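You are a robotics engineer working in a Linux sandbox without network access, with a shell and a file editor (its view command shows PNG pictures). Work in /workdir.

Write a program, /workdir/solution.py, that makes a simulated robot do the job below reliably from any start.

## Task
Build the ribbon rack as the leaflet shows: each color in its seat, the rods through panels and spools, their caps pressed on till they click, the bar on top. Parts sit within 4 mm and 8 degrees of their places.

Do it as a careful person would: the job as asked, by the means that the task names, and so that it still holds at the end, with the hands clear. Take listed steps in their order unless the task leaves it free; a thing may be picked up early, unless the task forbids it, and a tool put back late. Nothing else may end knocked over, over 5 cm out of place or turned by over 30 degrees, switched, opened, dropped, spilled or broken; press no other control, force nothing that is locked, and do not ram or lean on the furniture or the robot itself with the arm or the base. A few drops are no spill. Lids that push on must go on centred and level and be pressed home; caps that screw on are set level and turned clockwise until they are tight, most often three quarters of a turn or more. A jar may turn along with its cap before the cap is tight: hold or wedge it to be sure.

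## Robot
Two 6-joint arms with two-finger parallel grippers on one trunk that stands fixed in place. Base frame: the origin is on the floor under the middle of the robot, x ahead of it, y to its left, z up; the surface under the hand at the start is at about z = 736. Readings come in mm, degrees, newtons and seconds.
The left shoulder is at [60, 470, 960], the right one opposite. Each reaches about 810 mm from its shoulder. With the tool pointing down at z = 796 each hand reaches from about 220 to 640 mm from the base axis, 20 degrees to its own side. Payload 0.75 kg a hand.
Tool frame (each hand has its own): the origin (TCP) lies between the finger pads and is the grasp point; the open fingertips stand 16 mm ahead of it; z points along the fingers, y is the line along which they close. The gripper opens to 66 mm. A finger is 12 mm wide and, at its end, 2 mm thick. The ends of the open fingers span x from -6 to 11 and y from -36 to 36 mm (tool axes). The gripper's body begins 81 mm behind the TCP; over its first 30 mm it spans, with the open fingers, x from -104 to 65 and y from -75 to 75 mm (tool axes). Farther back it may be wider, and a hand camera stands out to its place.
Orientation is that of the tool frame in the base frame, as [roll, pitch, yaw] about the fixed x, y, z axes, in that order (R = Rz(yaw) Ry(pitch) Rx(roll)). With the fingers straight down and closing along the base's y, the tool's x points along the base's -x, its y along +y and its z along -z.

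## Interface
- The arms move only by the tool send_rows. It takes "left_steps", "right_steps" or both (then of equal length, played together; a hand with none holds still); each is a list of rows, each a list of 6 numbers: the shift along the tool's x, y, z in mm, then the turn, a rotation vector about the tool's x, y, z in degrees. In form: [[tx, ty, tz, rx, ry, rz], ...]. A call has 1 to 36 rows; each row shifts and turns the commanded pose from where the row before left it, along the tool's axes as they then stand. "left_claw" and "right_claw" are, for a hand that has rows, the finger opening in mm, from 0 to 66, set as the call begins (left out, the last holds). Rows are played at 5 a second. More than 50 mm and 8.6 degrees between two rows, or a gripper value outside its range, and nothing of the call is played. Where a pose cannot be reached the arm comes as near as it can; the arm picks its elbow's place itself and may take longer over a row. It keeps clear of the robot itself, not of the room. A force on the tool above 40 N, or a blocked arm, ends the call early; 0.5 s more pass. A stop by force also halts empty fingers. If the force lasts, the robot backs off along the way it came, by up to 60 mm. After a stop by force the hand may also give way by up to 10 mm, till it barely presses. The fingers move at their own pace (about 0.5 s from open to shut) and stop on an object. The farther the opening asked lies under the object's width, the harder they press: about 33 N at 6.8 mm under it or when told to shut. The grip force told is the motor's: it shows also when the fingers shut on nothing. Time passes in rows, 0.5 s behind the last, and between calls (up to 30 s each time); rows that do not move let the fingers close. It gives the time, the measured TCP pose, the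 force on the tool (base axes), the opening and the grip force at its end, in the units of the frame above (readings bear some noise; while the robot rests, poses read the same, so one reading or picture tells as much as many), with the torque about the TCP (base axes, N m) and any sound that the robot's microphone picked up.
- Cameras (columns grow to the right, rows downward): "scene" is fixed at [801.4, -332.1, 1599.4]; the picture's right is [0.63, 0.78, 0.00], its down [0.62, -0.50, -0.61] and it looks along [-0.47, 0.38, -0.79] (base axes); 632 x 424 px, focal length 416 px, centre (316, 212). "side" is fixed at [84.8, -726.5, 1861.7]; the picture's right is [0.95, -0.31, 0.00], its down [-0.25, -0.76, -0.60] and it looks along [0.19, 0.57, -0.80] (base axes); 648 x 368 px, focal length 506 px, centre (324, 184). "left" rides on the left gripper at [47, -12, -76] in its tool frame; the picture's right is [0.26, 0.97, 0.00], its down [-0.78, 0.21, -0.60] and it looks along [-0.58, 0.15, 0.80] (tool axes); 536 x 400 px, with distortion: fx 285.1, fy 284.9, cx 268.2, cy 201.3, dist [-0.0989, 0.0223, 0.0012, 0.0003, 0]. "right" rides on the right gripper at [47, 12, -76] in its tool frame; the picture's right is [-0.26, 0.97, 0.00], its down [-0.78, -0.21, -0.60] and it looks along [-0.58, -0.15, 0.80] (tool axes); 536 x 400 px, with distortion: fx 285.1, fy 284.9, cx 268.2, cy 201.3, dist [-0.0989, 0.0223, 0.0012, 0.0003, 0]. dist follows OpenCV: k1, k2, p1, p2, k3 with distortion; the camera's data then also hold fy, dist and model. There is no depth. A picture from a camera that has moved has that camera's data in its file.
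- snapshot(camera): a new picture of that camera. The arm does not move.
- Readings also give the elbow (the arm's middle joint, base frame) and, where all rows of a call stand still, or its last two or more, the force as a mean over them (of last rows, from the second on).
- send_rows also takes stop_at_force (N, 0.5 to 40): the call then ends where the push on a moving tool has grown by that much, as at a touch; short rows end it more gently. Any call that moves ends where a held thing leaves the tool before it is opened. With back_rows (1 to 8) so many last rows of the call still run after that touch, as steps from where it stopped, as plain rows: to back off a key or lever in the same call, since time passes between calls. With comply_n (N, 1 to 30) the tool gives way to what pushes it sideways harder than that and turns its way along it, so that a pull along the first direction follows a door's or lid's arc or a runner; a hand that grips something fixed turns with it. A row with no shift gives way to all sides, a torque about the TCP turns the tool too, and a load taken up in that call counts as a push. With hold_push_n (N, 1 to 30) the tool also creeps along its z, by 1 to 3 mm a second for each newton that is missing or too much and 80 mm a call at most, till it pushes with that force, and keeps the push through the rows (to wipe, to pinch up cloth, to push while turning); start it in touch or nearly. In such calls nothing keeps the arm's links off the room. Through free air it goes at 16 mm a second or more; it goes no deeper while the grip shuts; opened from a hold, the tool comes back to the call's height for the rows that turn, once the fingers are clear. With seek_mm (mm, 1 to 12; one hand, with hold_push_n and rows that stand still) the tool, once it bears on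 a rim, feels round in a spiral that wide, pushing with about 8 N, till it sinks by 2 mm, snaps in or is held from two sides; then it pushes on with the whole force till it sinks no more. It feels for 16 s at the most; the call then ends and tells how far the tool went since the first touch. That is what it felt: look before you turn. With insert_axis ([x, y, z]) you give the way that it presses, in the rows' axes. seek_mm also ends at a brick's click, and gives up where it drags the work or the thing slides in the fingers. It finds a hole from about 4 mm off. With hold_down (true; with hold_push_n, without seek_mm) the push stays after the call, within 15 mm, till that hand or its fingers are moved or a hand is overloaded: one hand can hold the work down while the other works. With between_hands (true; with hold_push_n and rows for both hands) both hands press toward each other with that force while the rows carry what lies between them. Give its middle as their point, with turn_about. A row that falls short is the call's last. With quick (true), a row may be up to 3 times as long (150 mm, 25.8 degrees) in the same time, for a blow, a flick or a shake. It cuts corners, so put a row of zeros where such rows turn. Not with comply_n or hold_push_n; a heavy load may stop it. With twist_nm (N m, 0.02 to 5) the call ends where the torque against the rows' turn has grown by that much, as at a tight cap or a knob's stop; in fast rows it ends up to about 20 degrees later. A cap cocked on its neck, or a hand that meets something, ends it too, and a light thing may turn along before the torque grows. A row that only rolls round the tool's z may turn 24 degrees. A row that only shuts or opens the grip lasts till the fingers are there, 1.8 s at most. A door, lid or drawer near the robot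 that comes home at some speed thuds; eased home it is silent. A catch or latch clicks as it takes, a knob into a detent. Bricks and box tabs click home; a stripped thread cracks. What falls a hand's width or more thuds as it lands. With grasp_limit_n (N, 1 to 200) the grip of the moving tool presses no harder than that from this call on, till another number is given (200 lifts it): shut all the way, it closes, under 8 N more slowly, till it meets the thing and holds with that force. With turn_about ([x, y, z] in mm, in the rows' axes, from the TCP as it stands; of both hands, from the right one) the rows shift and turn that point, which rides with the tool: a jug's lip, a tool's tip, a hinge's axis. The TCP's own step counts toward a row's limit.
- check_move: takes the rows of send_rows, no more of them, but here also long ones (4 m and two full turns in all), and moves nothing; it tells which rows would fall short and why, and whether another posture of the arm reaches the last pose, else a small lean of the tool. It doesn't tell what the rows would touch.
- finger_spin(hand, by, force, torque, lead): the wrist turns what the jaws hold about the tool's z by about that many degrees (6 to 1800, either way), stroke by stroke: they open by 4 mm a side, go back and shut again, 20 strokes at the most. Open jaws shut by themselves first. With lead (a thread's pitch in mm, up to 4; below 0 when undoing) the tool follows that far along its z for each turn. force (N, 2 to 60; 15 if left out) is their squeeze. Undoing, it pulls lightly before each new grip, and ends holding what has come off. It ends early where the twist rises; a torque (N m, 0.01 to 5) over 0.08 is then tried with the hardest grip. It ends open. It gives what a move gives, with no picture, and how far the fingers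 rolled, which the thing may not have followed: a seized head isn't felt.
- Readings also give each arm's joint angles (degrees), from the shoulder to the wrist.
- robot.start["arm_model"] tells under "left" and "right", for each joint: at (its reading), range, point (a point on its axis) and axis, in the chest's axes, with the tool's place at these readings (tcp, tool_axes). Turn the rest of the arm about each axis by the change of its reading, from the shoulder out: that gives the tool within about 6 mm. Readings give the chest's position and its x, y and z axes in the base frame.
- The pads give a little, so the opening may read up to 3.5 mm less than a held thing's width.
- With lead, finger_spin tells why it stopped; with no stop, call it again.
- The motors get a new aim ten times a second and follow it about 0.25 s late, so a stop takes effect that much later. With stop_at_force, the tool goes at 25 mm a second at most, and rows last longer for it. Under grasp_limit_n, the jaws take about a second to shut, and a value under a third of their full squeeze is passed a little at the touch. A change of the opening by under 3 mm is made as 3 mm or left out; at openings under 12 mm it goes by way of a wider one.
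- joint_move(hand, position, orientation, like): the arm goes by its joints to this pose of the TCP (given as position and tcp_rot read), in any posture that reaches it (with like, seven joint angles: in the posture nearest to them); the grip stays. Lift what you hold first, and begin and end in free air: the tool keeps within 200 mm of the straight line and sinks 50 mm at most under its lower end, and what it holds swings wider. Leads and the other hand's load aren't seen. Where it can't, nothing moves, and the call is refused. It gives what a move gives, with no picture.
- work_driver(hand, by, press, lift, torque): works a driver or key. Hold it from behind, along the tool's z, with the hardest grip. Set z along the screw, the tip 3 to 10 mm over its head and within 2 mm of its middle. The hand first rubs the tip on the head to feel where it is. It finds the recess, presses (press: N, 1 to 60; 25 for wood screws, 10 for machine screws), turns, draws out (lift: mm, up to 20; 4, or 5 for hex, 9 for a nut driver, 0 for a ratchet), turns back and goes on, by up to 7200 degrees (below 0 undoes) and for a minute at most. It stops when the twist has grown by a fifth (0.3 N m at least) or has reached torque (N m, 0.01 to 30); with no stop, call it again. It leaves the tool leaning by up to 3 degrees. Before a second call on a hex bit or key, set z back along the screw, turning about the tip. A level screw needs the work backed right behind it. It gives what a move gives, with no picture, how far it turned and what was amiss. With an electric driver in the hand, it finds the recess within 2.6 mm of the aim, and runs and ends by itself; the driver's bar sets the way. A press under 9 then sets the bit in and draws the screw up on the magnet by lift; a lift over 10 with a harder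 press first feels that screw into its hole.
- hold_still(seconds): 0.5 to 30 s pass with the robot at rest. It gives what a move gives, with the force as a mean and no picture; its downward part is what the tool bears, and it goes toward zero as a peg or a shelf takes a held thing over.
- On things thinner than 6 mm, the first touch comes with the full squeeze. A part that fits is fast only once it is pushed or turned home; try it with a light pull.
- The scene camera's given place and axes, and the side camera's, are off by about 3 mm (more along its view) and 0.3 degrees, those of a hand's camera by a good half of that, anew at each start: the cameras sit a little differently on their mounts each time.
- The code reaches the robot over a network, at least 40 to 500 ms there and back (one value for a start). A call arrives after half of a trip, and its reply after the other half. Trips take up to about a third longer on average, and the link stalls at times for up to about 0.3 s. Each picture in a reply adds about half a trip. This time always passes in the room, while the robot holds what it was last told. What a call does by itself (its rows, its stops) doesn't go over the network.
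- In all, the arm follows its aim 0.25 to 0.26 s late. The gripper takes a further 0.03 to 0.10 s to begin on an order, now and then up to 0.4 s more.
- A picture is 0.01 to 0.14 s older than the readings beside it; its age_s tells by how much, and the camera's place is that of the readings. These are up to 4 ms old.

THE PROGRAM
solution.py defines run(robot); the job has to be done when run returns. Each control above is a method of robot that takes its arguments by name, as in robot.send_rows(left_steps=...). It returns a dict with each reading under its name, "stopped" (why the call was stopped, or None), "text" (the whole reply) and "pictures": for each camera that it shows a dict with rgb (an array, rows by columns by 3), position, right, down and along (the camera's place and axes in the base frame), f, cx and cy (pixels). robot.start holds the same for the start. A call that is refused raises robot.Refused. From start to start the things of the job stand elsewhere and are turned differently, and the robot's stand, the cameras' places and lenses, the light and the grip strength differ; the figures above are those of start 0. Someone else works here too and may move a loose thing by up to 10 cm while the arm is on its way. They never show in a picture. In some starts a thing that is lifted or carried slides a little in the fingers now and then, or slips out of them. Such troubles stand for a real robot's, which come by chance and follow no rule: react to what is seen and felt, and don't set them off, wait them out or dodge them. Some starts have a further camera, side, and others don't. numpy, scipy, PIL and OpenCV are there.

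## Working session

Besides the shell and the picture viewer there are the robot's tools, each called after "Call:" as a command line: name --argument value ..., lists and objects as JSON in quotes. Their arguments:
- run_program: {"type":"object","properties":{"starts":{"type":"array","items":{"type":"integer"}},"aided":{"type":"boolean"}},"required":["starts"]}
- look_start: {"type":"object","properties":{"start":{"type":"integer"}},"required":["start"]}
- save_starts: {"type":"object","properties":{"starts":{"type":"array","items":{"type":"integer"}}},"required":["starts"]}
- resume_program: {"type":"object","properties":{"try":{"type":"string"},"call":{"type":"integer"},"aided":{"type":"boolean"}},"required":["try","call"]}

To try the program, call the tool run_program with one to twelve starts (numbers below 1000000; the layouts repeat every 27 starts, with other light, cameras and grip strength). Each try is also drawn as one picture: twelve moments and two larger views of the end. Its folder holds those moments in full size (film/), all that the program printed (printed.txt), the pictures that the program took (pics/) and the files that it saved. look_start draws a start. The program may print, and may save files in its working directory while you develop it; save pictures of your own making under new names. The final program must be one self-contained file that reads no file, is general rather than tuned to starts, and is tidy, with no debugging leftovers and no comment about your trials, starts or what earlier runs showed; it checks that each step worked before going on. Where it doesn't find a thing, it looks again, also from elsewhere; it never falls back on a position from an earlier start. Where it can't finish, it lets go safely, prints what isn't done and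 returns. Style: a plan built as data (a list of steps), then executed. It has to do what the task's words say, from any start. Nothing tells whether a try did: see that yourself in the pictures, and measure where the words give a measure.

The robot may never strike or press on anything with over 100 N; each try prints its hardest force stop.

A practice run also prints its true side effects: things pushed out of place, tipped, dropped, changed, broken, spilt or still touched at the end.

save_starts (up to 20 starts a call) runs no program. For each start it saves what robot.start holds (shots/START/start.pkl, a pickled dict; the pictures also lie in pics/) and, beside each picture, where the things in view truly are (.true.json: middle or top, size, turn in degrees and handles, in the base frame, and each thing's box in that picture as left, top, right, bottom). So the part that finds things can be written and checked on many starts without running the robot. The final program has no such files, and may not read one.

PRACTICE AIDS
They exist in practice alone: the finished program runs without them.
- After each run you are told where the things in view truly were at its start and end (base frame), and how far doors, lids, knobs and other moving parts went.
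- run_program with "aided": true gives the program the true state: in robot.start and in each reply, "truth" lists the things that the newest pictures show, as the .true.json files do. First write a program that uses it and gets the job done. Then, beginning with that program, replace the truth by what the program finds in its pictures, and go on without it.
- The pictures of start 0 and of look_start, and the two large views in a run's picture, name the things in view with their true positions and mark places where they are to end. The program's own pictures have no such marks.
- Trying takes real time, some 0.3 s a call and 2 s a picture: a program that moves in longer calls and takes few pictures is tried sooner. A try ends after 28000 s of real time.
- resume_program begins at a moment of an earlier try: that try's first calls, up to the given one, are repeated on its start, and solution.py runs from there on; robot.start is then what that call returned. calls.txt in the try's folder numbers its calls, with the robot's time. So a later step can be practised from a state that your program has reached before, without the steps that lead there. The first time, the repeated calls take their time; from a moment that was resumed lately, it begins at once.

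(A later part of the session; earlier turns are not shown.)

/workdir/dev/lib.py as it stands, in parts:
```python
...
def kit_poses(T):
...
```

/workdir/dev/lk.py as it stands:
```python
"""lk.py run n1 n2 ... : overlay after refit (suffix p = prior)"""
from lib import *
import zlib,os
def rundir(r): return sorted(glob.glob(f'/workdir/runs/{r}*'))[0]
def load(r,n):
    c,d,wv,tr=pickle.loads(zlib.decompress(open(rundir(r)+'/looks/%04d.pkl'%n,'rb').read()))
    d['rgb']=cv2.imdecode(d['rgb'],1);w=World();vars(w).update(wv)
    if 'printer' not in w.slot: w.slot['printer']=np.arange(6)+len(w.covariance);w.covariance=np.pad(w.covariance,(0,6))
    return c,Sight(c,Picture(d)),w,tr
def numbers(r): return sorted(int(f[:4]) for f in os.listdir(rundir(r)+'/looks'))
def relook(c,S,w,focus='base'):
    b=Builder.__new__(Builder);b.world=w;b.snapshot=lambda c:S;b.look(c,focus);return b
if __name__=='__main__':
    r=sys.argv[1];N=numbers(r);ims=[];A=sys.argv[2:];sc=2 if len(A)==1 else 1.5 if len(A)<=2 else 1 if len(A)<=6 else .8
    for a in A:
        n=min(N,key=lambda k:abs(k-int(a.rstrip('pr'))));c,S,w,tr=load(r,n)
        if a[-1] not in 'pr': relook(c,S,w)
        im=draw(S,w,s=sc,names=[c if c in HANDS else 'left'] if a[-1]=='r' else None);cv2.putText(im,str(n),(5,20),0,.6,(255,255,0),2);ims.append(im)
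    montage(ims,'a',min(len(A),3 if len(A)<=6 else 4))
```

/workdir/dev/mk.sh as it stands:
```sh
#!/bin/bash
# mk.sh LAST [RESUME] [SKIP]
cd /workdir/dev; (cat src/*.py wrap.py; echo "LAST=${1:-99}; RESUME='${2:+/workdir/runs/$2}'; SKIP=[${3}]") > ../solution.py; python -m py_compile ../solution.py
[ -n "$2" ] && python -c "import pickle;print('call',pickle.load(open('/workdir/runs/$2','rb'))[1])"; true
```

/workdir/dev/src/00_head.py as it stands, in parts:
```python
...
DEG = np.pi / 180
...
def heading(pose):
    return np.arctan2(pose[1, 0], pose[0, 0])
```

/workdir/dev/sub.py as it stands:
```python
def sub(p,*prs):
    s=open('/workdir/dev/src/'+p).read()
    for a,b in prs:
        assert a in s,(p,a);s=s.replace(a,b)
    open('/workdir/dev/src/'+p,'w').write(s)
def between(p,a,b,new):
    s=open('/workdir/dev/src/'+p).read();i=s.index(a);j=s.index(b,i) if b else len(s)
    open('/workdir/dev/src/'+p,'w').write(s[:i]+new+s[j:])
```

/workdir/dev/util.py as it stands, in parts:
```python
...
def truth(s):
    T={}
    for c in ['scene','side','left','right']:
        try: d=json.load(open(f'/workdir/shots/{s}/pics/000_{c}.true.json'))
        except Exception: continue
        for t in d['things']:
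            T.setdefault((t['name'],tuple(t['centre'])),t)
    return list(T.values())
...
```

View /workdir/v/a.png

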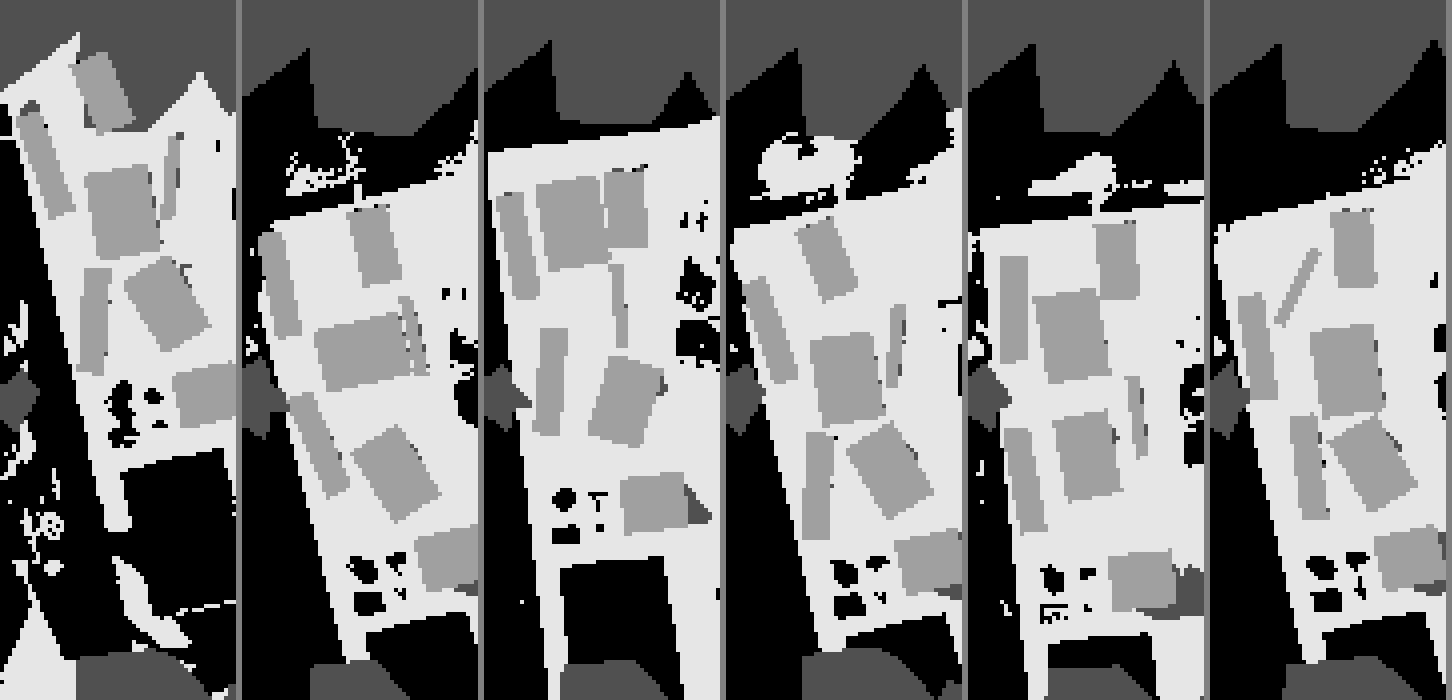

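```bash
cd /workdir/dev && PYTHONPATH=. python -c "
from sub import *
sub('82_choose.py',('<= 0) < 4','< 0) < 4'))" && python - <<'EOF'
from lib import *
for l in range(27):
    o=[]
    for s in range(l,100,27):
        try:
            zt,K=kit_poses(truth(s));o.append('(%d %d %d)'%(*K['base'][:2,3],heading(K['base'])/DEG))
        except Exception as e: o.append('-')
    print(l,*o)
EOF
./mk.sh 99
```

```text
0 (413 69 -98) (415 -81 -98) (413 69 -98) (413 69 -98)
1 (467 47 -80) (472 460 -80) (467 47 -80) (472 460 -80)
2 (515 -17 -85) (515 -17 -85) (459 80 -85) (459 80 -85)
3 (381 440 -81) (407 242 -81) (381 440 -81) (381 440 -81)
4 (459 25 117) (459 25 117) (459 25 117) (459 25 117)
5 (462 98 -76) (462 98 -76) (462 98 -76) (462 98 -76)
6 (468 133 -72) (468 133 -72) (468 133 -72) (468 133 -72)
7 (439 207 -86) (439 207 -86) (439 207 -86) (439 207 -86)
8 (428 153 -81) (427 153 -80) (428 153 -81) (427 153 -80)
9 (464 89 -80) (464 89 -80) (464 89 -80) (464 89 -80)
10 (448 37 -85) (448 37 -85) (448 37 -85) (448 37 -85)
11 (506 61 -83) (506 61 -83) (506 61 -83) (506 61 -83)
12 (473 -7 92) (473 -7 92) (473 -7 92) (473 -7 92)
13 (467 44 109) (467 44 109) (467 44 109) (467 44 109)
14 (452 121 -86) (452 120 -86) (452 120 -86) (452 121 -86)
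15 (470 35 -90) (451 133 -90) (470 35 -90) (451 133 -90)
16 (465 114 13) (465 114 13) (465 114 13) (465 114 13)
17 (454 90 -81) (454 90 -81) (454 90 -81) (454 90 -81)
18 (458 93 -81) (458 93 -81) (458 93 -81) (458 93 -81)
19 (520 26 -83) (520 26 -83) (520 26 -83)
20 (424 30 -88) (424 30 -88) (424 30 -88)
21 (509 64 -81) (509 64 -81) (509 64 -81)
22 (438 82 -82) (438 82 -82) (438 82 -82)
23 (427 -42 94) (427 -42 94) (427 -42 94)
24 (487 132 -93) (487 132 -93) (487 132 -93)
25 (440 20 -99) (440 20 -99) (440 21 -99)
26 (485 -38 -80) (485 -38 -80) (485 -38 -80)
```

Call:
run_program --starts '[3,9,10,12,13,16,19,24]' --aided true

```text
start 3: the program ran to its end; ended at 868 s after 503 calls; force stops 0; side effects: none; picture: runs/025_start3/film.png
truly, at the start (base frame, mm): oak rack base middle [381.0, 440.0, 749.0], turned -81.0 degrees; red ribbon spool middle [256.0, 329.0, 762.0], turned -169.0 degrees; orange ribbon spool middle [327.0, 46.0, 762.0], turned 176.0 degrees; yellow ribbon spool middle [236.0, 431.0, 762.0], turned -169.0 degrees; green ribbon spool middle [334.0, 149.0, 762.0], turned 176.0 degrees; blue ribbon spool middle [320.0, -58.0, 762.0], turned 176.0 degrees; purple ribbon spool middle [266.0, 278.0, 762.0], turned -169.0 degrees; pink ribbon spool middle [323.0, -6.0, 762.0], turned 176.0 degrees; teal ribbon spool middle [226.0, 482.0, 762.0], turned -169.0 degrees; brown ribbon spool middle [330.0, 97.0, 762.0], turned 176.0 degrees; black ribbon spool middle [246.0, 380.0, 762.0], turned -169.0 degrees; white end panel middle [534.0, 63.0, 785.0], turned -107.0 degrees; white end panel middle [520.0, 15.0, 785.0], turned -107.0 degrees; wooden rod middle [489.0, 472.0, 753.0], turned -176.0 degrees; wooden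 rod middle [541.0, 476.0, 753.0], turned -176.0 degrees; oak tie bar middle [498.0, 232.0, 742.0], turned -85.0 degrees
truly, at the end (base frame, mm): oak rack base middle [437.0, 203.0, 749.0], turned -86.0 degrees; red ribbon spool middle [397.0, 252.0, 774.0], turned 4.0 degrees; orange ribbon spool middle [398.0, 226.0, 774.0], turned -176.0 degrees; yellow ribbon spool middle [400.0, 201.0, 774.0], turned 4.0 degrees; green ribbon spool middle [402.0, 174.0, 774.0], turned -176.0 degrees; blue ribbon spool middle [404.0, 148.0, 774.0], turned -175.0 degrees; purple ribbon spool middle [468.0, 259.0, 774.0], turned -176.0 degrees; pink ribbon spool middle [471.0, 232.0, 774.0], turned 4.0 degrees; teal ribbon spool middle [472.0, 206.0, 774.0], turned 4.0 degrees; brown ribbon spool middle [474.0, 180.0, 774.0], turned -176.0 degrees; black ribbon spool middle [476.0, 154.0, 774.0], turned 4.0 degrees; white end panel middle [431.0, 278.0, 785.0], turned -86.0 degrees; white end panel middle [443.0, 128.0, 785.0], turned -86.0 degrees; wooden rod middle [402.0, 204.0, 773.0], turned -175.0 degrees; wooden rod middle [472.0, 209.0, 773.0], turned -175.0 degrees; oak tie bar middle [437.0, 203.0, 822.0], turned -86.0 degrees

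start 9: the program ran to its end; ended at 1093 s after 736 calls; force stops 0; side effects: rack end0 is still touched; picture: runs/025_start9/film.png
truly, at the start (base frame, mm): oak rack base middle [464.0, 89.0, 764.0], turned -80.0 degrees; red ribbon spool middle [285.0, 232.0, 777.0], turned -176.0 degrees; orange ribbon spool middle [386.0, -180.0, 777.0], turned -168.0 degrees; yellow ribbon spool middle [277.0, 336.0, 777.0], turned -176.0 degrees; green ribbon spool middle [365.0, -79.0, 777.0], turned -168.0 degrees; blue ribbon spool middle [407.0, -282.0, 777.0], turned -168.0 degrees; purple ribbon spool middle [289.0, 180.0, 777.0], turned -176.0 degrees; pink ribbon spool middle [396.0, -231.0, 777.0], turned -168.0 degrees; teal ribbon spool middle [273.0, 388.0, 777.0], turned -176.0 degrees; brown ribbon spool middle [375.0, -130.0, 777.0], turned -168.0 degrees; black ribbon spool middle [281.0, 284.0, 777.0], turned -176.0 degrees; white end panel middle [503.0, -165.0, 801.0], turned -47.0 degrees; white end panel middle [537.0, -201.0, 801.0], turned -47.0 degrees; wooden rod middle [458.0, 354.0, 768.0], turned 152.0 degrees; wooden rod middle [504.0, 329.0, 768.0], turned 152.0 degrees; oak tie bar middle [613.0, 45.0, 757.0], turned 94.0 degrees
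truly, at the end (base frame, mm): oak rack base middle [464.0, 90.0, 764.0], turned -80.0 degrees; red ribbon spool middle [419.0, 135.0, 789.0], turned -170.0 degrees; orange ribbon spool middle [425.0, 109.0, 790.0], turned 10.0 degrees; yellow ribbon spool middle [428.0, 83.0, 790.0], turned 10.0 degrees; green ribbon spool middle [434.0, 58.0, 789.0], turned -170.0 degrees; blue ribbon spool middle [439.0, 32.0, 790.0], turned 10.0 degrees; purple ribbon spool middle [491.0, 148.0, 789.0], turned 10.0 degrees; pink ribbon spool middle [495.0, 121.0, 790.0], turned 11.0 degrees; teal ribbon spool middle [499.0, 95.0, 789.0], turned 10.0 degrees; brown ribbon spool middle [505.0, 70.0, 789.0], turned 10.0 degrees; black ribbon spool middle [510.0, 44.0, 789.0], turned 9.0 degrees; white end panel middle [294.0, -440.0, 1037.0], turned -89.0 degrees; white end panel middle [537.0, -201.0, 801.0], turned -47.0 degrees; wooden rod middle [458.0, 354.0, 768.0], turned 152.0 degrees; wooden rod middle [504.0, 329.0, 768.0], turned 152.0 degrees; oak tie bar middle [613.0, 45.0, 757.0], turned 94.0 degrees
Trouble with the first panel: a move was cut short: stopped in row 5 (right hand): the held thing left the tool; the commanded pose is now the measured one
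Trouble with the first panel: the first panel has slid in the fingers
Trouble with the first panel: the first panel has slid in the fingers
Trouble with the first panel: the first panel has slid in the fingers
Trouble with the first panel: the first panel does not go in
Trouble with the first panel: the first panel does not go in
Trouble with the first panel: the first panel does not go in
Trouble with the first panel: the first panel does not go in
step 11 <run_path>.Trouble: the first panel is not in its place after 8 attempts

start 10: the program ran to its end; ended at 968 s after 545 calls; force stops 0; side effects: none; picture: runs/025_start10/film.png
truly, at the start (base frame, mm): oak rack base middle [448.0, 37.0, 752.0], turned -85.0 degrees; red ribbon spool middle [324.0, 85.0, 765.0], turned -172.0 degrees; orange ribbon spool middle [378.0, -220.0, 765.0], turned -166.0 degrees; yellow ribbon spool middle [311.0, 188.0, 765.0], turned -172.0 degrees; green ribbon spool middle [353.0, -119.0, 765.0], turned -166.0 degrees; blue ribbon spool middle [403.0, -321.0, 765.0], turned -166.0 degrees; purple ribbon spool middle [331.0, 33.0, 765.0], turned -172.0 degrees; pink ribbon spool middle [390.0, -271.0, 765.0], turned -166.0 degrees; teal ribbon spool middle [304.0, 240.0, 765.0], turned -172.0 degrees; brown ribbon spool middle [365.0, -170.0, 765.0], turned -166.0 degrees; black ribbon spool middle [318.0, 136.0, 765.0], turned -172.0 degrees; white end panel middle [524.0, -220.0, 789.0], turned -80.0 degrees; white end panel middle [533.0, -269.0, 789.0], turned -80.0 degrees; wooden rod middle [473.0, 269.0, 756.0], turned -156.0 degrees; wooden rod middle [521.0, 289.0, 756.0], turned -156.0 degrees; oak tie bar middle [637.0, 30.0, 745.0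], turned 93.0 degrees
truly, at the end (base frame, mm): oak rack base middle [448.0, 36.0, 752.0], turned -86.0 degrees; red ribbon spool middle [409.0, 85.0, 778.0], turned -176.0 degrees; orange ribbon spool middle [409.0, 59.0, 778.0], turned 4.0 degrees; yellow ribbon spool middle [412.0, 33.0, 778.0], turned -176.0 degrees; green ribbon spool middle [413.0, 7.0, 778.0], turned -176.0 degrees; blue ribbon spool middle [417.0, -19.0, 778.0], turned 4.0 degrees; purple ribbon spool middle [480.0, 91.0, 778.0], turned 4.0 degrees; pink ribbon spool middle [481.0, 65.0, 778.0], turned 4.0 degrees; teal ribbon spool middle [483.0, 38.0, 778.0], turned 4.0 degrees; brown ribbon spool middle [485.0, 13.0, 778.0], turned 4.0 degrees; black ribbon spool middle [488.0, -13.0, 778.0], turned 4.0 degrees; white end panel middle [443.0, 111.0, 789.0], turned -86.0 degrees; white end panel middle [454.0, -40.0, 789.0], turned -86.0 degrees; wooden rod middle [412.0, 36.0, 777.0], turned -176.0 degrees; wooden rod middle [484.0, 42.0, 777.0], turned -176.0 degrees; oak tie bar middle [449.0, 36.0, 825.0], turned 94.0 degrees
Trouble with the first panel: something is in the left hand's way
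Trouble with the first panel: something is in the left hand's way
Trouble with the first panel: the first panel has slid in the fingers

start 12: the program ran to its end; ended at 988 s after 530 calls; force stops 0; side effects: none; picture: runs/025_start12/film.png
truly, at the start (base frame, mm): oak rack base middle [473.0, -7.0, 748.0], turned 92.0 degrees; red ribbon spool middle [295.0, 174.0, 761.0], turned -163.0 degrees; orange ribbon spool middle [364.0, -268.0, 761.0], turned -165.0 degrees; yellow ribbon spool middle [265.0, 274.0, 761.0], turned -163.0 degrees; green ribbon spool middle [336.0, -168.0, 761.0], turned -165.0 degrees; blue ribbon spool middle [391.0, -369.0, 761.0], turned -165.0 degrees; purple ribbon spool middle [310.0, 125.0, 761.0], turned -163.0 degrees; pink ribbon spool middle [377.0, -318.0, 761.0], turned -165.0 degrees; teal ribbon spool middle [250.0, 324.0, 761.0], turned -163.0 degrees; brown ribbon spool middle [350.0, -218.0, 761.0], turned -165.0 degrees; black ribbon spool middle [280.0, 224.0, 761.0], turned -163.0 degrees; white end panel middle [527.0, -165.0, 784.0], turned -86.0 degrees; white end panel middle [530.0, -214.0, 784.0], turned -86.0 degrees; wooden rod middle [462.0, 281.0, 752.0], turned -136.0 degrees; wooden rod middle [499.0, 317.0, 752.0], turned -136.0 degrees; oak tie bar middle [614.0, -50.0, 741.0], turned 94.0 degrees
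truly, at the end (base frame, mm): oak rack base middle [473.0, -7.0, 748.0], turned 92.0 degrees; red ribbon spool middle [436.0, 43.0, 773.0], turned 2.0 degrees; orange ribbon spool middle [437.0, 17.0, 773.0], turned 3.0 degrees; yellow ribbon spool middle [438.0, -9.0, 773.0], turned 2.0 degrees; green ribbon spool middle [438.0, -35.0, 774.0], turned 2.0 degrees; blue ribbon spool middle [441.0, -61.0, 773.0], turned 2.0 degrees; purple ribbon spool middle [507.0, 47.0, 773.0], turned 2.0 degrees; pink ribbon spool middle [508.0, 21.0, 774.0], turned 2.0 degrees; teal ribbon spool middle [509.0, -6.0, 774.0], turned -178.0 degrees; brown ribbon spool middle [510.0, -32.0, 773.0], turned 2.0 degrees; black ribbon spool middle [511.0, -58.0, 773.0], turned 2.0 degrees; white end panel middle [470.0, 68.0, 784.0], turned -88.0 degrees; white end panel middle [477.0, -83.0, 784.0], turned -88.0 degrees; wooden rod middle [439.0, -5.0, 772.0], turned -177.0 degrees; wooden rod middle [510.0, -2.0, 772.0], turned 2.0 degrees; oak tie bar middle [474.0, -7.0, 821.0], turned 93.0 degrees

start 13: the program ran to its end; ended at 858 s after 469 calls; force stops 0; side effects: none; picture: runs/025_start13/film.png
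truly, at the start (base frame, mm): oak rack base middle [467.0, 44.0, 766.0], turned 109.0 degrees; red ribbon spool middle [295.0, 217.0, 779.0], turned -178.0 degrees; orange ribbon spool middle [311.0, -230.0, 779.0], turned -169.0 degrees; yellow ribbon spool middle [291.0, 320.0, 779.0], turned -178.0 degrees; green ribbon spool middle [291.0, -128.0, 779.0], turned -169.0 degrees; blue ribbon spool middle [331.0, -332.0, 779.0], turned -169.0 degrees; purple ribbon spool middle [297.0, 165.0, 779.0], turned -178.0 degrees; pink ribbon spool middle [321.0, -281.0, 779.0], turned -169.0 degrees; teal ribbon spool middle [289.0, 372.0, 779.0], turned -178.0 degrees; brown ribbon spool middle [301.0, -179.0, 779.0], turned -169.0 degrees; black ribbon spool middle [293.0, 268.0, 779.0], turned -178.0 degrees; white end panel middle [470.0, -183.0, 802.0], turned -97.0 degrees; white end panel middle [464.0, -233.0, 802.0], turned -97.0 degrees; wooden rod middle [483.0, 328.0, 770.0], turned 161.0 degrees; wooden rod middle [532.0, 311.0, 770.0], turned 161.0 degrees; oak tie bar middle [602.0, 96.0, 759.0], turned -84.0 degrees
truly, at the end (base frame, mm): oak rack base middle [467.0, 44.0, 766.0], turned 109.0 degrees; red ribbon spool middle [416.0, 83.0, 791.0], turned 19.0 degrees; orange ribbon spool middle [424.0, 57.0, 791.0], turned 19.0 degrees; yellow ribbon spool middle [432.0, 33.0, 791.0], turned 19.0 degrees; green ribbon spool middle [441.0, 8.0, 791.0], turned 19.0 degrees; blue ribbon spool middle [450.0, -17.0, 791.0], turned 19.0 degrees; purple ribbon spool middle [483.0, 106.0, 791.0], turned -161.0 degrees; pink ribbon spool middle [492.0, 80.0, 791.0], turned 19.0 degrees; teal ribbon spool middle [501.0, 56.0, 791.0], turned 19.0 degrees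; brown ribbon spool middle [508.0, 31.0, 791.0], turned 19.0 degrees; black ribbon spool middle [518.0, 7.0, 791.0], turned 19.0 degrees; white end panel middle [443.0, 115.0, 802.0], turned -71.0 degrees; white end panel middle [492.0, -28.0, 802.0], turned -71.0 degrees; wooden rod middle [433.0, 36.0, 790.0], turned -161.0 degrees; wooden rod middle [500.0, 59.0, 790.0], turned -161.0 degrees; oak tie bar middle [467.0, 44.0, 839.0], turned -71.0 degrees

start 16: the program ran to its end; ended at 981 s after 514 calls; force stops 0; side effects: none; picture: runs/025_start16/film.png
truly, at the start (base frame, mm): oak rack base middle [465.0, 114.0, 761.0], turned 13.0 degrees; red ribbon spool middle [267.0, 233.0, 774.0], turned -169.0 degrees; orange ribbon spool middle [357.0, -115.0, 774.0], turned -157.0 degrees; yellow ribbon spool middle [247.0, 335.0, 774.0], turned -169.0 degrees; green ribbon spool middle [316.0, -19.0, 774.0], turned -157.0 degrees; blue ribbon spool middle [397.0, -210.0, 774.0], turned -157.0 degrees; purple ribbon spool middle [277.0, 182.0, 774.0], turned -169.0 degrees; pink ribbon spool middle [377.0, -162.0, 774.0], turned -157.0 degrees; teal ribbon spool middle [237.0, 386.0, 774.0], turned -169.0 degrees; brown ribbon spool middle [336.0, -67.0, 774.0], turned -157.0 degrees; black ribbon spool middle [257.0, 284.0, 774.0], turned -169.0 degrees; white end panel middle [510.0, -129.0, 798.0], turned -58.0 degrees; white end panel middle [537.0, -171.0, 798.0], turned -58.0 degrees; wooden rod middle [471.0, 374.0, 765.0], turned -167.0 degrees; wooden rod middle [522.0, 386.0, 765.0], turned -167.0 degrees; oak tie bar middle [592.0, 156.0, 754.0], turned -78.0 degrees
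truly, at the end (base frame, mm): oak rack base middle [422.0, 128.0, 761.0], turned -98.0 degrees; red ribbon spool middle [393.0, 186.0, 787.0], turned -8.0 degrees; orange ribbon spool middle [389.0, 159.0, 786.0], turned 172.0 degrees; yellow ribbon spool middle [386.0, 134.0, 787.0], turned -8.0 degrees; green ribbon spool middle [383.0, 108.0, 787.0], turned -8.0 degrees; blue ribbon spool middle [379.0, 81.0, 787.0], turned -8.0 degrees; purple ribbon spool middle [465.0, 175.0, 787.0], turned -9.0 degrees; pink ribbon spool middle [461.0, 149.0, 787.0], turned -8.0 degrees; teal ribbon spool middle [458.0, 123.0, 787.0], turned -8.0 degrees; brown ribbon spool middle [454.0, 97.0, 787.0], turned -8.0 degrees; black ribbon spool middle [450.0, 71.0, 787.0], turned -8.0 degrees; white end panel middle [410.0, 53.0, 798.0], turned -99.0 degrees; white end panel middle [433.0, 202.0, 798.0], turned 81.0 degrees; wooden rod middle [387.0, 138.0, 786.0], turned 171.0 degrees; wooden rod middle [459.0, 126.0, 786.0], turned 171.0 degrees; oak tie bar middle [422.0, 128.0, 834.0], turned -98.0 degrees

start 19: the program ran to its end; ended at 902 s after 513 calls; force stops 0; side effects: none; picture: runs/025_start19/film.png
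truly, at the start (base frame, mm): oak rack base middle [520.0, 26.0, 753.0], turned -83.0 degrees; red ribbon spool middle [322.0, 68.0, 766.0], turned 171.0 degrees; orange ribbon spool middle [367.0, -206.0, 766.0], turned -168.0 degrees; yellow ribbon spool middle [338.0, 171.0, 766.0], turned 171.0 degrees; green ribbon spool middle [345.0, -104.0, 766.0], turned -168.0 degrees; blue ribbon spool middle [389.0, -307.0, 766.0], turned -168.0 degrees; purple ribbon spool middle [314.0, 17.0, 766.0], turned 171.0 degrees; pink ribbon spool middle [378.0, -256.0, 766.0], turned -168.0 degrees; teal ribbon spool middle [346.0, 222.0, 766.0], turned 171.0 degrees; brown ribbon spool middle [356.0, -155.0, 766.0], turned -168.0 degrees; black ribbon spool middle [330.0, 120.0, 766.0], turned 171.0 degrees; white end panel middle [574.0, -175.0, 790.0], turned -88.0 degrees; white end panel middle [576.0, -225.0, 790.0], turned -88.0 degrees; wooden rod middle [478.0, 267.0, 757.0], turned -170.0 degrees; wooden rod middle [529.0, 277.0, 757.0], turned -170.0 degrees; oak tie bar middle [438.0, -200.0, 746.0], turned 95.0 degrees
truly, at the end (base frame, mm): oak rack base middle [521.0, 26.0, 753.0], turned -83.0 degrees; red ribbon spool middle [479.0, 74.0, 779.0], turned 7.0 degrees; orange ribbon spool middle [481.0, 48.0, 778.0], turned 7.0 degrees; yellow ribbon spool middle [486.0, 21.0, 779.0], turned 7.0 degrees; green ribbon spool middle [487.0, -4.0, 779.0], turned 7.0 degrees; blue ribbon spool middle [490.0, -30.0, 779.0], turned 7.0 degrees; purple ribbon spool middle [549.0, 82.0, 779.0], turned 7.0 degrees; pink ribbon spool middle [552.0, 56.0, 779.0], turned 7.0 degrees; teal ribbon spool middle [556.0, 30.0, 779.0], turned 7.0 degrees; brown ribbon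 spool middle [559.0, 4.0, 779.0], turned 7.0 degrees; black ribbon spool middle [563.0, -21.0, 778.0], turned 7.0 degrees; white end panel middle [512.0, 101.0, 790.0], turned 97.0 degrees; white end panel middle [529.0, -49.0, 790.0], turned -83.0 degrees; wooden rod middle [485.0, 25.0, 778.0], turned -174.0 degrees; wooden rod middle [557.0, 34.0, 778.0], turned -173.0 degrees; oak tie bar middle [521.0, 26.0, 826.0], turned 97.0 degrees

start 24: the program ran to its end; ended at 867 s after 507 calls; force stops 0; side effects: none; picture: runs/025_start24/film.png
truly, at the start (base frame, mm): oak rack base middle [487.0, 132.0, 751.0], turned -93.0 degrees; red ribbon spool middle [275.0, 236.0, 764.0], turned -179.0 degrees; orange ribbon spool middle [377.0, -48.0, 764.0], turned -166.0 degrees; yellow ribbon spool middle [273.0, 340.0, 764.0], turned -179.0 degrees; green ribbon spool middle [353.0, 53.0, 764.0], turned -166.0 degrees; blue ribbon spool middle [402.0, -149.0, 764.0], turned -166.0 degrees; purple ribbon spool middle [276.0, 184.0, 764.0], turned -179.0 degrees; pink ribbon spool middle [390.0, -99.0, 764.0], turned -166.0 degrees; teal ribbon spool middle [272.0, 392.0, 764.0], turned -179.0 degrees; brown ribbon spool middle [365.0, 2.0, 764.0], turned -166.0 degrees; black ribbon spool middle [274.0, 288.0, 764.0], turned -179.0 degrees; white end panel middle [493.0, -46.0, 788.0], turned -60.0 degrees; white end panel middle [518.0, -89.0, 788.0], turned -60.0 degrees; wooden rod middle [564.0, 407.0, 755.0], turned -154.0 degrees; wooden rod middle [610.0, 430.0, 755.0], turned -154.0 degrees; oak tie bar middle [371.0, 385.0, 744.0], turned 86.0 degrees
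truly, at the end (base frame, mm): oak rack base middle [487.0, 131.0, 751.0], turned -93.0 degrees; red ribbon spool middle [453.0, 186.0, 777.0], turned 177.0 degrees; orange ribbon spool middle [452.0, 159.0, 777.0], turned 177.0 degrees; yellow ribbon spool middle [451.0, 133.0, 777.0], turned -3.0 degrees; green ribbon spool middle [450.0, 107.0, 777.0], turned -3.0 degrees; blue ribbon spool middle [447.0, 80.0, 776.0], turned -3.0 degrees; purple ribbon spool middle [526.0, 182.0, 777.0], turned -3.0 degrees; pink ribbon spool middle [524.0, 156.0, 777.0], turned 177.0 degrees; teal ribbon spool middle [522.0, 130.0, 777.0], turned 177.0 degrees; brown ribbon spool middle [522.0, 103.0, 776.0], turned 177.0 degrees; black ribbon spool middle [521.0, 77.0, 776.0], turned -3.0 degrees; white end panel middle [490.0, 207.0, 788.0], turned 87.0 degrees; white end panel middle [484.0, 56.0, 788.0], turned 87.0 degrees; wooden rod middle [451.0, 137.0, 776.0], turned 177.0 degrees; wooden rod middle [523.0, 133.0, 776.0], turned 177.0 degrees; oak tie bar middle [487.0, 130.0, 824.0], turned 88.0 degrees
```

```bash
cd /workdir/runs; cp -r ../dev/src ../dev/src_bak6; sed -n '/STEP 11/,$p' 025_start9/log.txt | grep -v "pursue base" | sed -e 's/dq \[[^]]*\]//' | cut -c1-150 | head -120
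```

```text
[255] STEP 11 set_in ['first panel'] real 677 t 462.40
[255] choice 5.66 right base [75.5  0.  18.6] lean 24.00
[256]   mv r [ 468.4 -199.   893. ]  short [-0.08 -0.07  0.14  0.21 -0.09 -0.35] F [0.2, 1.0, 1.8] w 66.00
[257]    pursue stand [0.86] 0.92 [-0.33 -0.33 -0.07  0.03 -0.01  0.06]
[257]    pursue first panel [0.91] 0.89 [-0.09 -0.03  0.05  0.01  0.09  0.02]
[258]   mv r [ 481.1 -188.7  853.7]  short [ 0.1  -0.16  0.17 -0.28 -0.33  0.3 ] F [-5.8, -3.9, 2.5] w 27.90
[259]    pursue stand [0.85] 0.75 [ 0.19  0.01  0.3  -0.02 -0.09  0.08]
[260]   mv r [ 486.7 -183.3  838.8]  short [ 0.07  0.07 -0.01 -0.43 -0.02  0.6 ] F [-5.5, -4.3, 1.4] w 27.90
[260]   align [0.36 0.1  0.52] [-0.36  0.1  -0.52]
[261] grasp first panel 9.00 32.60
[262]   mv r [ 486.3 -183.6  881.7]  short [-0.03 -0.19 -0.01  0.37 -0.07 -0.27] F [-0.1, -0.7, -4.8] w 9.00
[263]    pursue first panel [0.89] 0.78 [ 0.44 -0.41 -0.41  0.22 -0.57 -0.3 ]
[263]    pursue stand [0.84] 0.70 [-0.05 -0.32 -0.1  -0.04 -0.03 -0.  ]
[263] in hand [ 0.43 -0.41 -0.41  0.23 -0.57 -0.29]
[264] REPLY stopped in row 5 (right hand): the held thing left the tool; the commanded pose is now the measured one {} ['stopped in row 5 (right hand)
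[264] TROUBLE a move was cut short: stopped in row 5 (right hand): the held thing left the tool; the commanded pose is now the measured one
[266]   mv l [ 302.8  438.9 1118.6]  short [ 0.   -0.69  0.25 -0.04  0.24  0.01] F [-3.4, 0.7, -5.1] w 65.70
[269]   mv r [ 471.2 -157.1  988.4]  short [-0.03 -0.13  0.16 -0.04  0.3   0.12] F [2.1, 2.8, -1.8] w 11.10
[271]   mv l [ 280.8  199.7 1061.1]  short [ 0.1  -0.21  0.46 -0.07 -0.35  0.58] F [-4.1, 4.9, -3.1] w 65.70
[273]   mv r [ 279.1 -200.  1062.5]  short [-0.15  0.25  0.19  0.1  -0.18  0.12] F [5.3, 3.8, 1.6] w 65.70
[277] search first panel 0 [0.52 0.48 0.22 0.18 0.18 0.17] right camera
[277] choice 5.74 right base [75.5  0.  18.6] lean 24.00
[278]   mv l [ 302.9  437.6 1060.2]  short [-0.37 -0.47  0.51 -0.08  0.13 -0.09] F [4.4, -1.3, 2.4] w 65.70
[279]   mv r [ 463.  -199.8  892.5]  short [ 0.04 -0.3  -0.15  0.05 -0.1  -0.02] F [-1.0, 0.5, 2.3] w 65.70
[280]    pursue stand [0.73] 0.93 [ 0.83 -0.06 -0.3  -0.01 -0.11  0.07]
[280]    pursue first panel [0.51] 0.90 [-0.02 -0.06 -0.06 -0.05 -0.02  0.03]
[281]   mv r [ 479.8 -188.4  859.5]  short [ 0.23  0.11  0.01 -0.37  0.13  0.28] F [-5.7, -2.5, 0.6] w 27.60
[282]    pursue stand [0.7] 0.76 [ 0.38 -0.17  0.04 -0.02 -0.05 -0.02]
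[283]   mv r [ 484.2 -182.1  842.6]  short [-0.08 -0.01  0.14  0.15 -0.03 -0.24] F [-5.8, -4.2, 1.5] w 27.60
[283]   align [1.02 0.28 0.27] [-1.02  0.28 -0.27]
[284] grasp first panel 8.80 33.00
[285]   mv r [ 483.2 -182.1  886. ]  short [-0.04 -0.08 -0.12 -0.03 -0.05 -0.15] F [0.0, -0.8, -4.7] w 8.80
[286]    pursue first panel [0.64] 0.61 [-0.15  0.16  0.36 -0.19 -3.06 -0.08]
[286]    pursue stand [0.64] 0.71 [-0.32  0.21  0.15  0.04 -0.    0.02]
[286] in hand [-0.15  0.16  0.35 -0.2  -3.05 -0.08]
[287]   mv r [453.3   7.1 896.1]  short [-0.22  0.15 -0.07 -0.01  0.11 -0.16] F [0.6, 1.6, 2.6] w 8.80
[287] watch [  0  45 160] 0.49
[288]   mv l [478.5 166.3 883.3]  short [-0.19  0.06  0.44  0.43 -0.19 -0.66] F [-6.1, 1.8, 1.1] w 65.70
[289]    pursue first panel [0.14 0.05] 0.87 [ 0.16  0.02  0.82  1.12 -0.05 -0.17]
[290]    pursue first panel [0.46 0.41] 0.62 [ 0.22  0.09  0.15  0.07 -0.09 -0.25]
[291]   mv r [456.9   4.  860.1]  short [ 0.16  0.03 -0.17  0.23  0.16 -0.09] F [1.1, -0.2, 1.6] w 8.80
[292]    pursue first panel [0.05 0.08] 0.73 [ 0.97 -0.31  4.45 -4.26 -3.85 -2.42]
[293]    pursue first panel [0.43 0.49] 0.61 [-0.52  0.99  2.27 -3.25  0.12  0.35]
[294]   mv r [456.    4.1 881.9]  short [-0.02 -0.07  0.03 -0.16 -0.17  0.23] F [0.1, 0.6, -4.6] w 8.80
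[294] TROUBLE the first panel has slid in the fingers
[296]   mv l [479.6 207.5 928.4]  short [-0.02 -0.06  0.3  -0.19 -0.24 -0.35] F [7.7, -1.9, -1.1] w 65.70
[297] choice 4.61 right base [75.5  0.  18.6] lean 27.54
[298]   mv r [449.4   4.5 890.9]  short [-0.09  0.18 -0.27 -0.    0.06 -0.09] F [1.3, 0.6, 2.1] w 8.80
[298] watch [  0  45 160] 0.49
[299]   mv l [480.  165.9 880.7]  short [ 0.06 -0.21  0.51  0.11 -0.38 -0.02] F [-6.6, 3.4, 2.1] w 65.70
[300]    pursue first panel [0.1  0.01] 0.87 [ 0.21 -0.39  0.86  0.92  0.04 -0.29]
[301]    pursue first panel [0.62] 0.60 [ 0.35  0.18 -0.07  0.07 -0.15 -0.22]
[302]   mv r [451.4   4.  855.1]  short [ 0.12 -0.08 -0.17 -0.03  0.32  0.04] F [1.8, 2.6, 0.6] w 8.80
[303]    pursue first panel [0.1 0.1] 0.67 [-0.08 -0.04 -0.09  0.33 -0.01  0.01]
[304]    pursue first panel [0.46 0.24] 0.69 [ 0.14  0.04  0.03  0.04  0.06 -0.17]
[305]   mv r [450.8   4.7 852.3]  short [-0.04  0.07  0.04  0.18 -0.13 -0.14] F [1.5, 0.2, 2.3] w 8.80
[305]   align [0.26 0.27 1.18] [0.23 0.27 1.12]
[306]   mv r [450.8   4.6 842.9]  short [-0.03  0.05 -0.12  0.24  0.07  0.01] F [0.0, 0.3, 3.8] w 8.80
[307]    pursue first panel [ 0.07 -0.06] 0.56 [0.   0.07 0.17 0.43 0.   0.  ]
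[308]    pursue first panel [0.67] 0.59 [-0.07  0.12 -0.05  0.07  0.12 -0.04]
[308]  stage 9 [0.22 0.2  9.25] [ 0.22  0.04 -0.02]
[309]   mv r [452.4   6.1 842.6]  short [-0.03  0.77  0.15  0.3  -0.21  0.11] F [-1.3, -0.8, 10.3] w 9.00
[310]    pursue first panel [ 0.05 -0.11] 0.57 [-0.    0.29 -0.04  0.16  0.04 -0.02]
[311]    pursue first panel [0.51] 0.59 [ 0.81 -0.15 -0.01 -0.04 -0.31  0.02]
[311]  stage -0.50 [-0.67  2.28  9.16] [ 0.71 -0.03  0.24]
[311] CAUGHT first panel 9.16 [-0.66  2.47  9.16] [-0.33  0.75  0.  ]
[312]   mv r [452.1   5.6 852.1]  short [-0.04  0.08 -0.07  0.55  0.21 -0.11] F [1.1, 3.7, -4.0] w 9.00
[313]   mv r [451.    5.3 842.9]  short [ 0.07  0.02 -0.07  0.04  0.29  0.15] F [-0.2, 1.0, 2.3] w 9.00
[314]    pursue first panel [ 0.08 -0.06] 0.56 [-0.01 -0.36  0.11  0.11 -0.    0.02]
[315]    pursue first panel [0.45 0.31] 0.59 [-0.13  0.01 -0.02 -0.    0.12 -0.19]
[315]  stage 9 [-0.07  0.24  9.16] [ 0.19  0.17 -0.02]
[316]   mv r [452.9   5.5 842.5]  short [ 0.1   0.67  0.35  0.22 -0.32  0.09] F [-0.5, -1.0, 10.3] w 9.00
[317]    pursue first panel [ 0.08 -0.1 ] 0.57 [-0.   -0.5   0.02 -0.27  0.03  0.  ]
[318]    pursue first panel [0.54] 0.59 [ 0.33 -0.13 -0.01 -0.14 -0.2   0.09]
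[318]  stage -0.50 [-0.42  2.51  9.12] [0.56 0.21 0.05]
[318] CAUGHT first panel 9.12 [-0.47  2.65  9.12] [-0.5   1.35  0.  ]
[319]   mv r [452.3   5.2 850.2]  short [ 0.03 -0.14  0.07  0.36  0.09 -0.3 ] F [1.1, -0.3, -4.3] w 9.00
[320]   mv r [449.7   5.4 843.4]  short [-0.06 -0.15  0.45 -0.19 -0.37  0.01] F [0.1, 1.0, 5.2] w 8.80
[321]    pursue first panel [ 0.08 -0.07] 0.57 [ 0.    0.14  0.07  0.23 -0.01  0.  ]
[322]    pursue first panel [0.24 0.36] 0.70 [-1.78 -1.53 -0.64 -7.48  6.12  4.45]
[323]   mv r [449.4   5.5 877.9]  short [-0.01  0.01 -0.14 -0.11  0.22  0.34] F [0.2, 1.4, -5.1] w 8.80
[323] TROUBLE the first panel has slid in the fingers
[325]   mv l [481.6 207.6 924.1]  short [ 0.01 -0.29  0.68  0.23 -0.5  -0.26] F [6.3, -1.8, -2.3] w 65.70
[326] choice 5.34 right base [25.  0. 33.] lean 35.10
[327]   mv r [475.7  24.1 932.7]  short [ 0.04  0.14  0.11  0.39 -0.15 -0.13] F [0.1, 1.6, 2.0] w 8.80
[327] watch [  0  35 130] 0.17
[328]   mv l [476.  172.  933.6]  short [ 0.   -0.19  0.6  -0.08 -0.12  0.32] F [-0.4, 0.7, -4.3] w 65.70
[329]    pursue first panel [0.47 0.56] 0.97 [ 3.18  4.03  3.68  4.5  -1.94 -4.79]
[330]    pursue first panel [0.26 0.33] 0.62 [-2.23  0.78 -0.22 -1.48 -3.9   0.52]
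[331]   mv r [474.5  24.1 930.9]  short [-0.01 -0.13  0.07 -0.01 -0.41 -0.  ] F [-9.2, -8.3, -2.7] w 8.80
[331] TROUBLE the first panel has slid in the fingers
[333]   mv l [477.2 205.7 983.1]  short [ 0.03 -0.44  0.65 -0.12 -0.54 -0.01] F [-0.1, -0.6, -4.5] w 65.70
[334] choice 4.75 right base [75.5  0.  18.6] lean 32.01
[335]   mv r [441.5   3.5 883.6]  short [ 0.02 -0.13 -0.13 -0.29  0.19 -0.03] F [1.6, 0.6, 2.2] w 8.80
[335] watch [  0  45 160] 0.50
[336]   mv l [481.2 164.5 879.3]  short [-0.13 -0.1   0.74  0.23 -0.08 -0.7 ] F [2.1, -0.1, 3.3] w 65.70
[337]    pursue first panel [0.12 0.05] 0.90 [0.14 1.16 1.39 2.11 0.02 0.03]
[338]    pursue first panel [0.49 0.3 ] 0.62 [-0.05 -0.1  -0.06  0.07  0.13 -0.05]
[339]   mv r [443.    3.5 851.5]  short [ 0.04 -0.15  0.26 -0.23 -0.14  0.07] F [0.0, 0.4, 2.6] w 8.80
[340]    pursue first panel [0.12 0.09] 0.71 [-0.01  0.29  0.09  0.38 -0.   -0.  ]
[341]    pursue first panel [0.51] 0.62 [ 0.07 -0.17 -0.05 -0.11 -0.02 -0.02]
[342]   mv r [442.5   2.  845.7]  short [ 0.01  0.1  -0.26  0.08 -0.1   0.12] F [-1.5, -4.2, 1.1] w 8.80
[342]   align [1.7  0.73 0.68] [ 1.67 -0.73 -0.64]
[343]   mv r [443.1   2.9 845.8]  short [-0.02 -0.09  0.06  0.19 -0.17  0.11] F [-0.1, -2.4, 2.1] w 8.80
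[343]   align [0.95 0.17 0.57] [ 0.91  0.17 -0.55]
[344]   mv r [443.3   4.1 847.2]  short [-0.03 -0.    0.09  0.19  0.06 -0.2 ] F [0.1, 0.9, 1.8] w 8.80
[344]   align [0.73 0.8  1.1 ] [-0.72  0.8   1.01]
[345]   mv r [443.5   4.8 842.3]  short [-0.04  0.39 -0.02  0.25  0.2  -0.03] F [0.8, 1.1, 4.6] w 8.80
[346]    pursue first panel [ 0.05 -0.09] 0.61 [ 0.01  0.15  0.02  0.03  0.03 -0.01]
[347]    pursue first panel [0.38 0.08] 0.60 [-0.04  0.01  0.04  0.06 -0.03  0.01]
[347]  stage 9 [-2.09  1.67 14.72] [0.55 0.26 0.21]
[347] CAUGHT first panel 14.72 [-2.16  1.81 14.72] [-0.75  0.75  0.  ]
[348]   mv r [443.1   3.4 852.9]  short [-0.07  0.07  0.08  0.24 -0.17  0.18] F [0.4, 1.8, -3.7] w 8.80
[349]   mv r [443.1   3.6 852.4]  short [-0.1   0.06 -0.11  0.47  0.15 -0.48] F [1.8, 0.9, 1.1] w 8.80
[350]    pursue first panel [0.17 0.14] 0.71 [ 0.    0.34  0.05  0.08 -0.   -0.  ]
[351]    pursue first panel [0.47 0.64] 0.68 [ 2.84  0.2   1.45  0.14 -2.9  -3.79]
[352]   mv r [443.9   0.5 846.5]  short [ 0.04 -0.01  0.35 -0.02 -0.19 -0.05] F [0.5, 0.9, 3.3] w 8.80
[352]   align [0.51 1.32 1.98] [-0.43  1.32  1.9 ]
[353]   mv r [443.5  -1.4 845.3]  short [ 0.18  0.14 -0.06 -0.39 -0.13  0.51] F [1.1, -0.3, 3.5] w 8.80
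[353]   align [1.52 0.1  0.49] [1.51 0.1  0.4 ]
```

```bash
cd /workdir/dev; export OMP_NUM_THREADS=1 OPENBLAS_NUM_THREADS=1; python lk.py 025_start9 277r 282p 286 289p 290p 293p | tail -3
```

```text
   pursue first panel [0.64] 0.6123680241327301 [-0.15  0.16  0.36 -0.19 -3.06 -0.08]
   pursue base [0.94] 0.09710065645514224 [-0.04  0.22  0.76 -0.04  0.09 -0.04]
```

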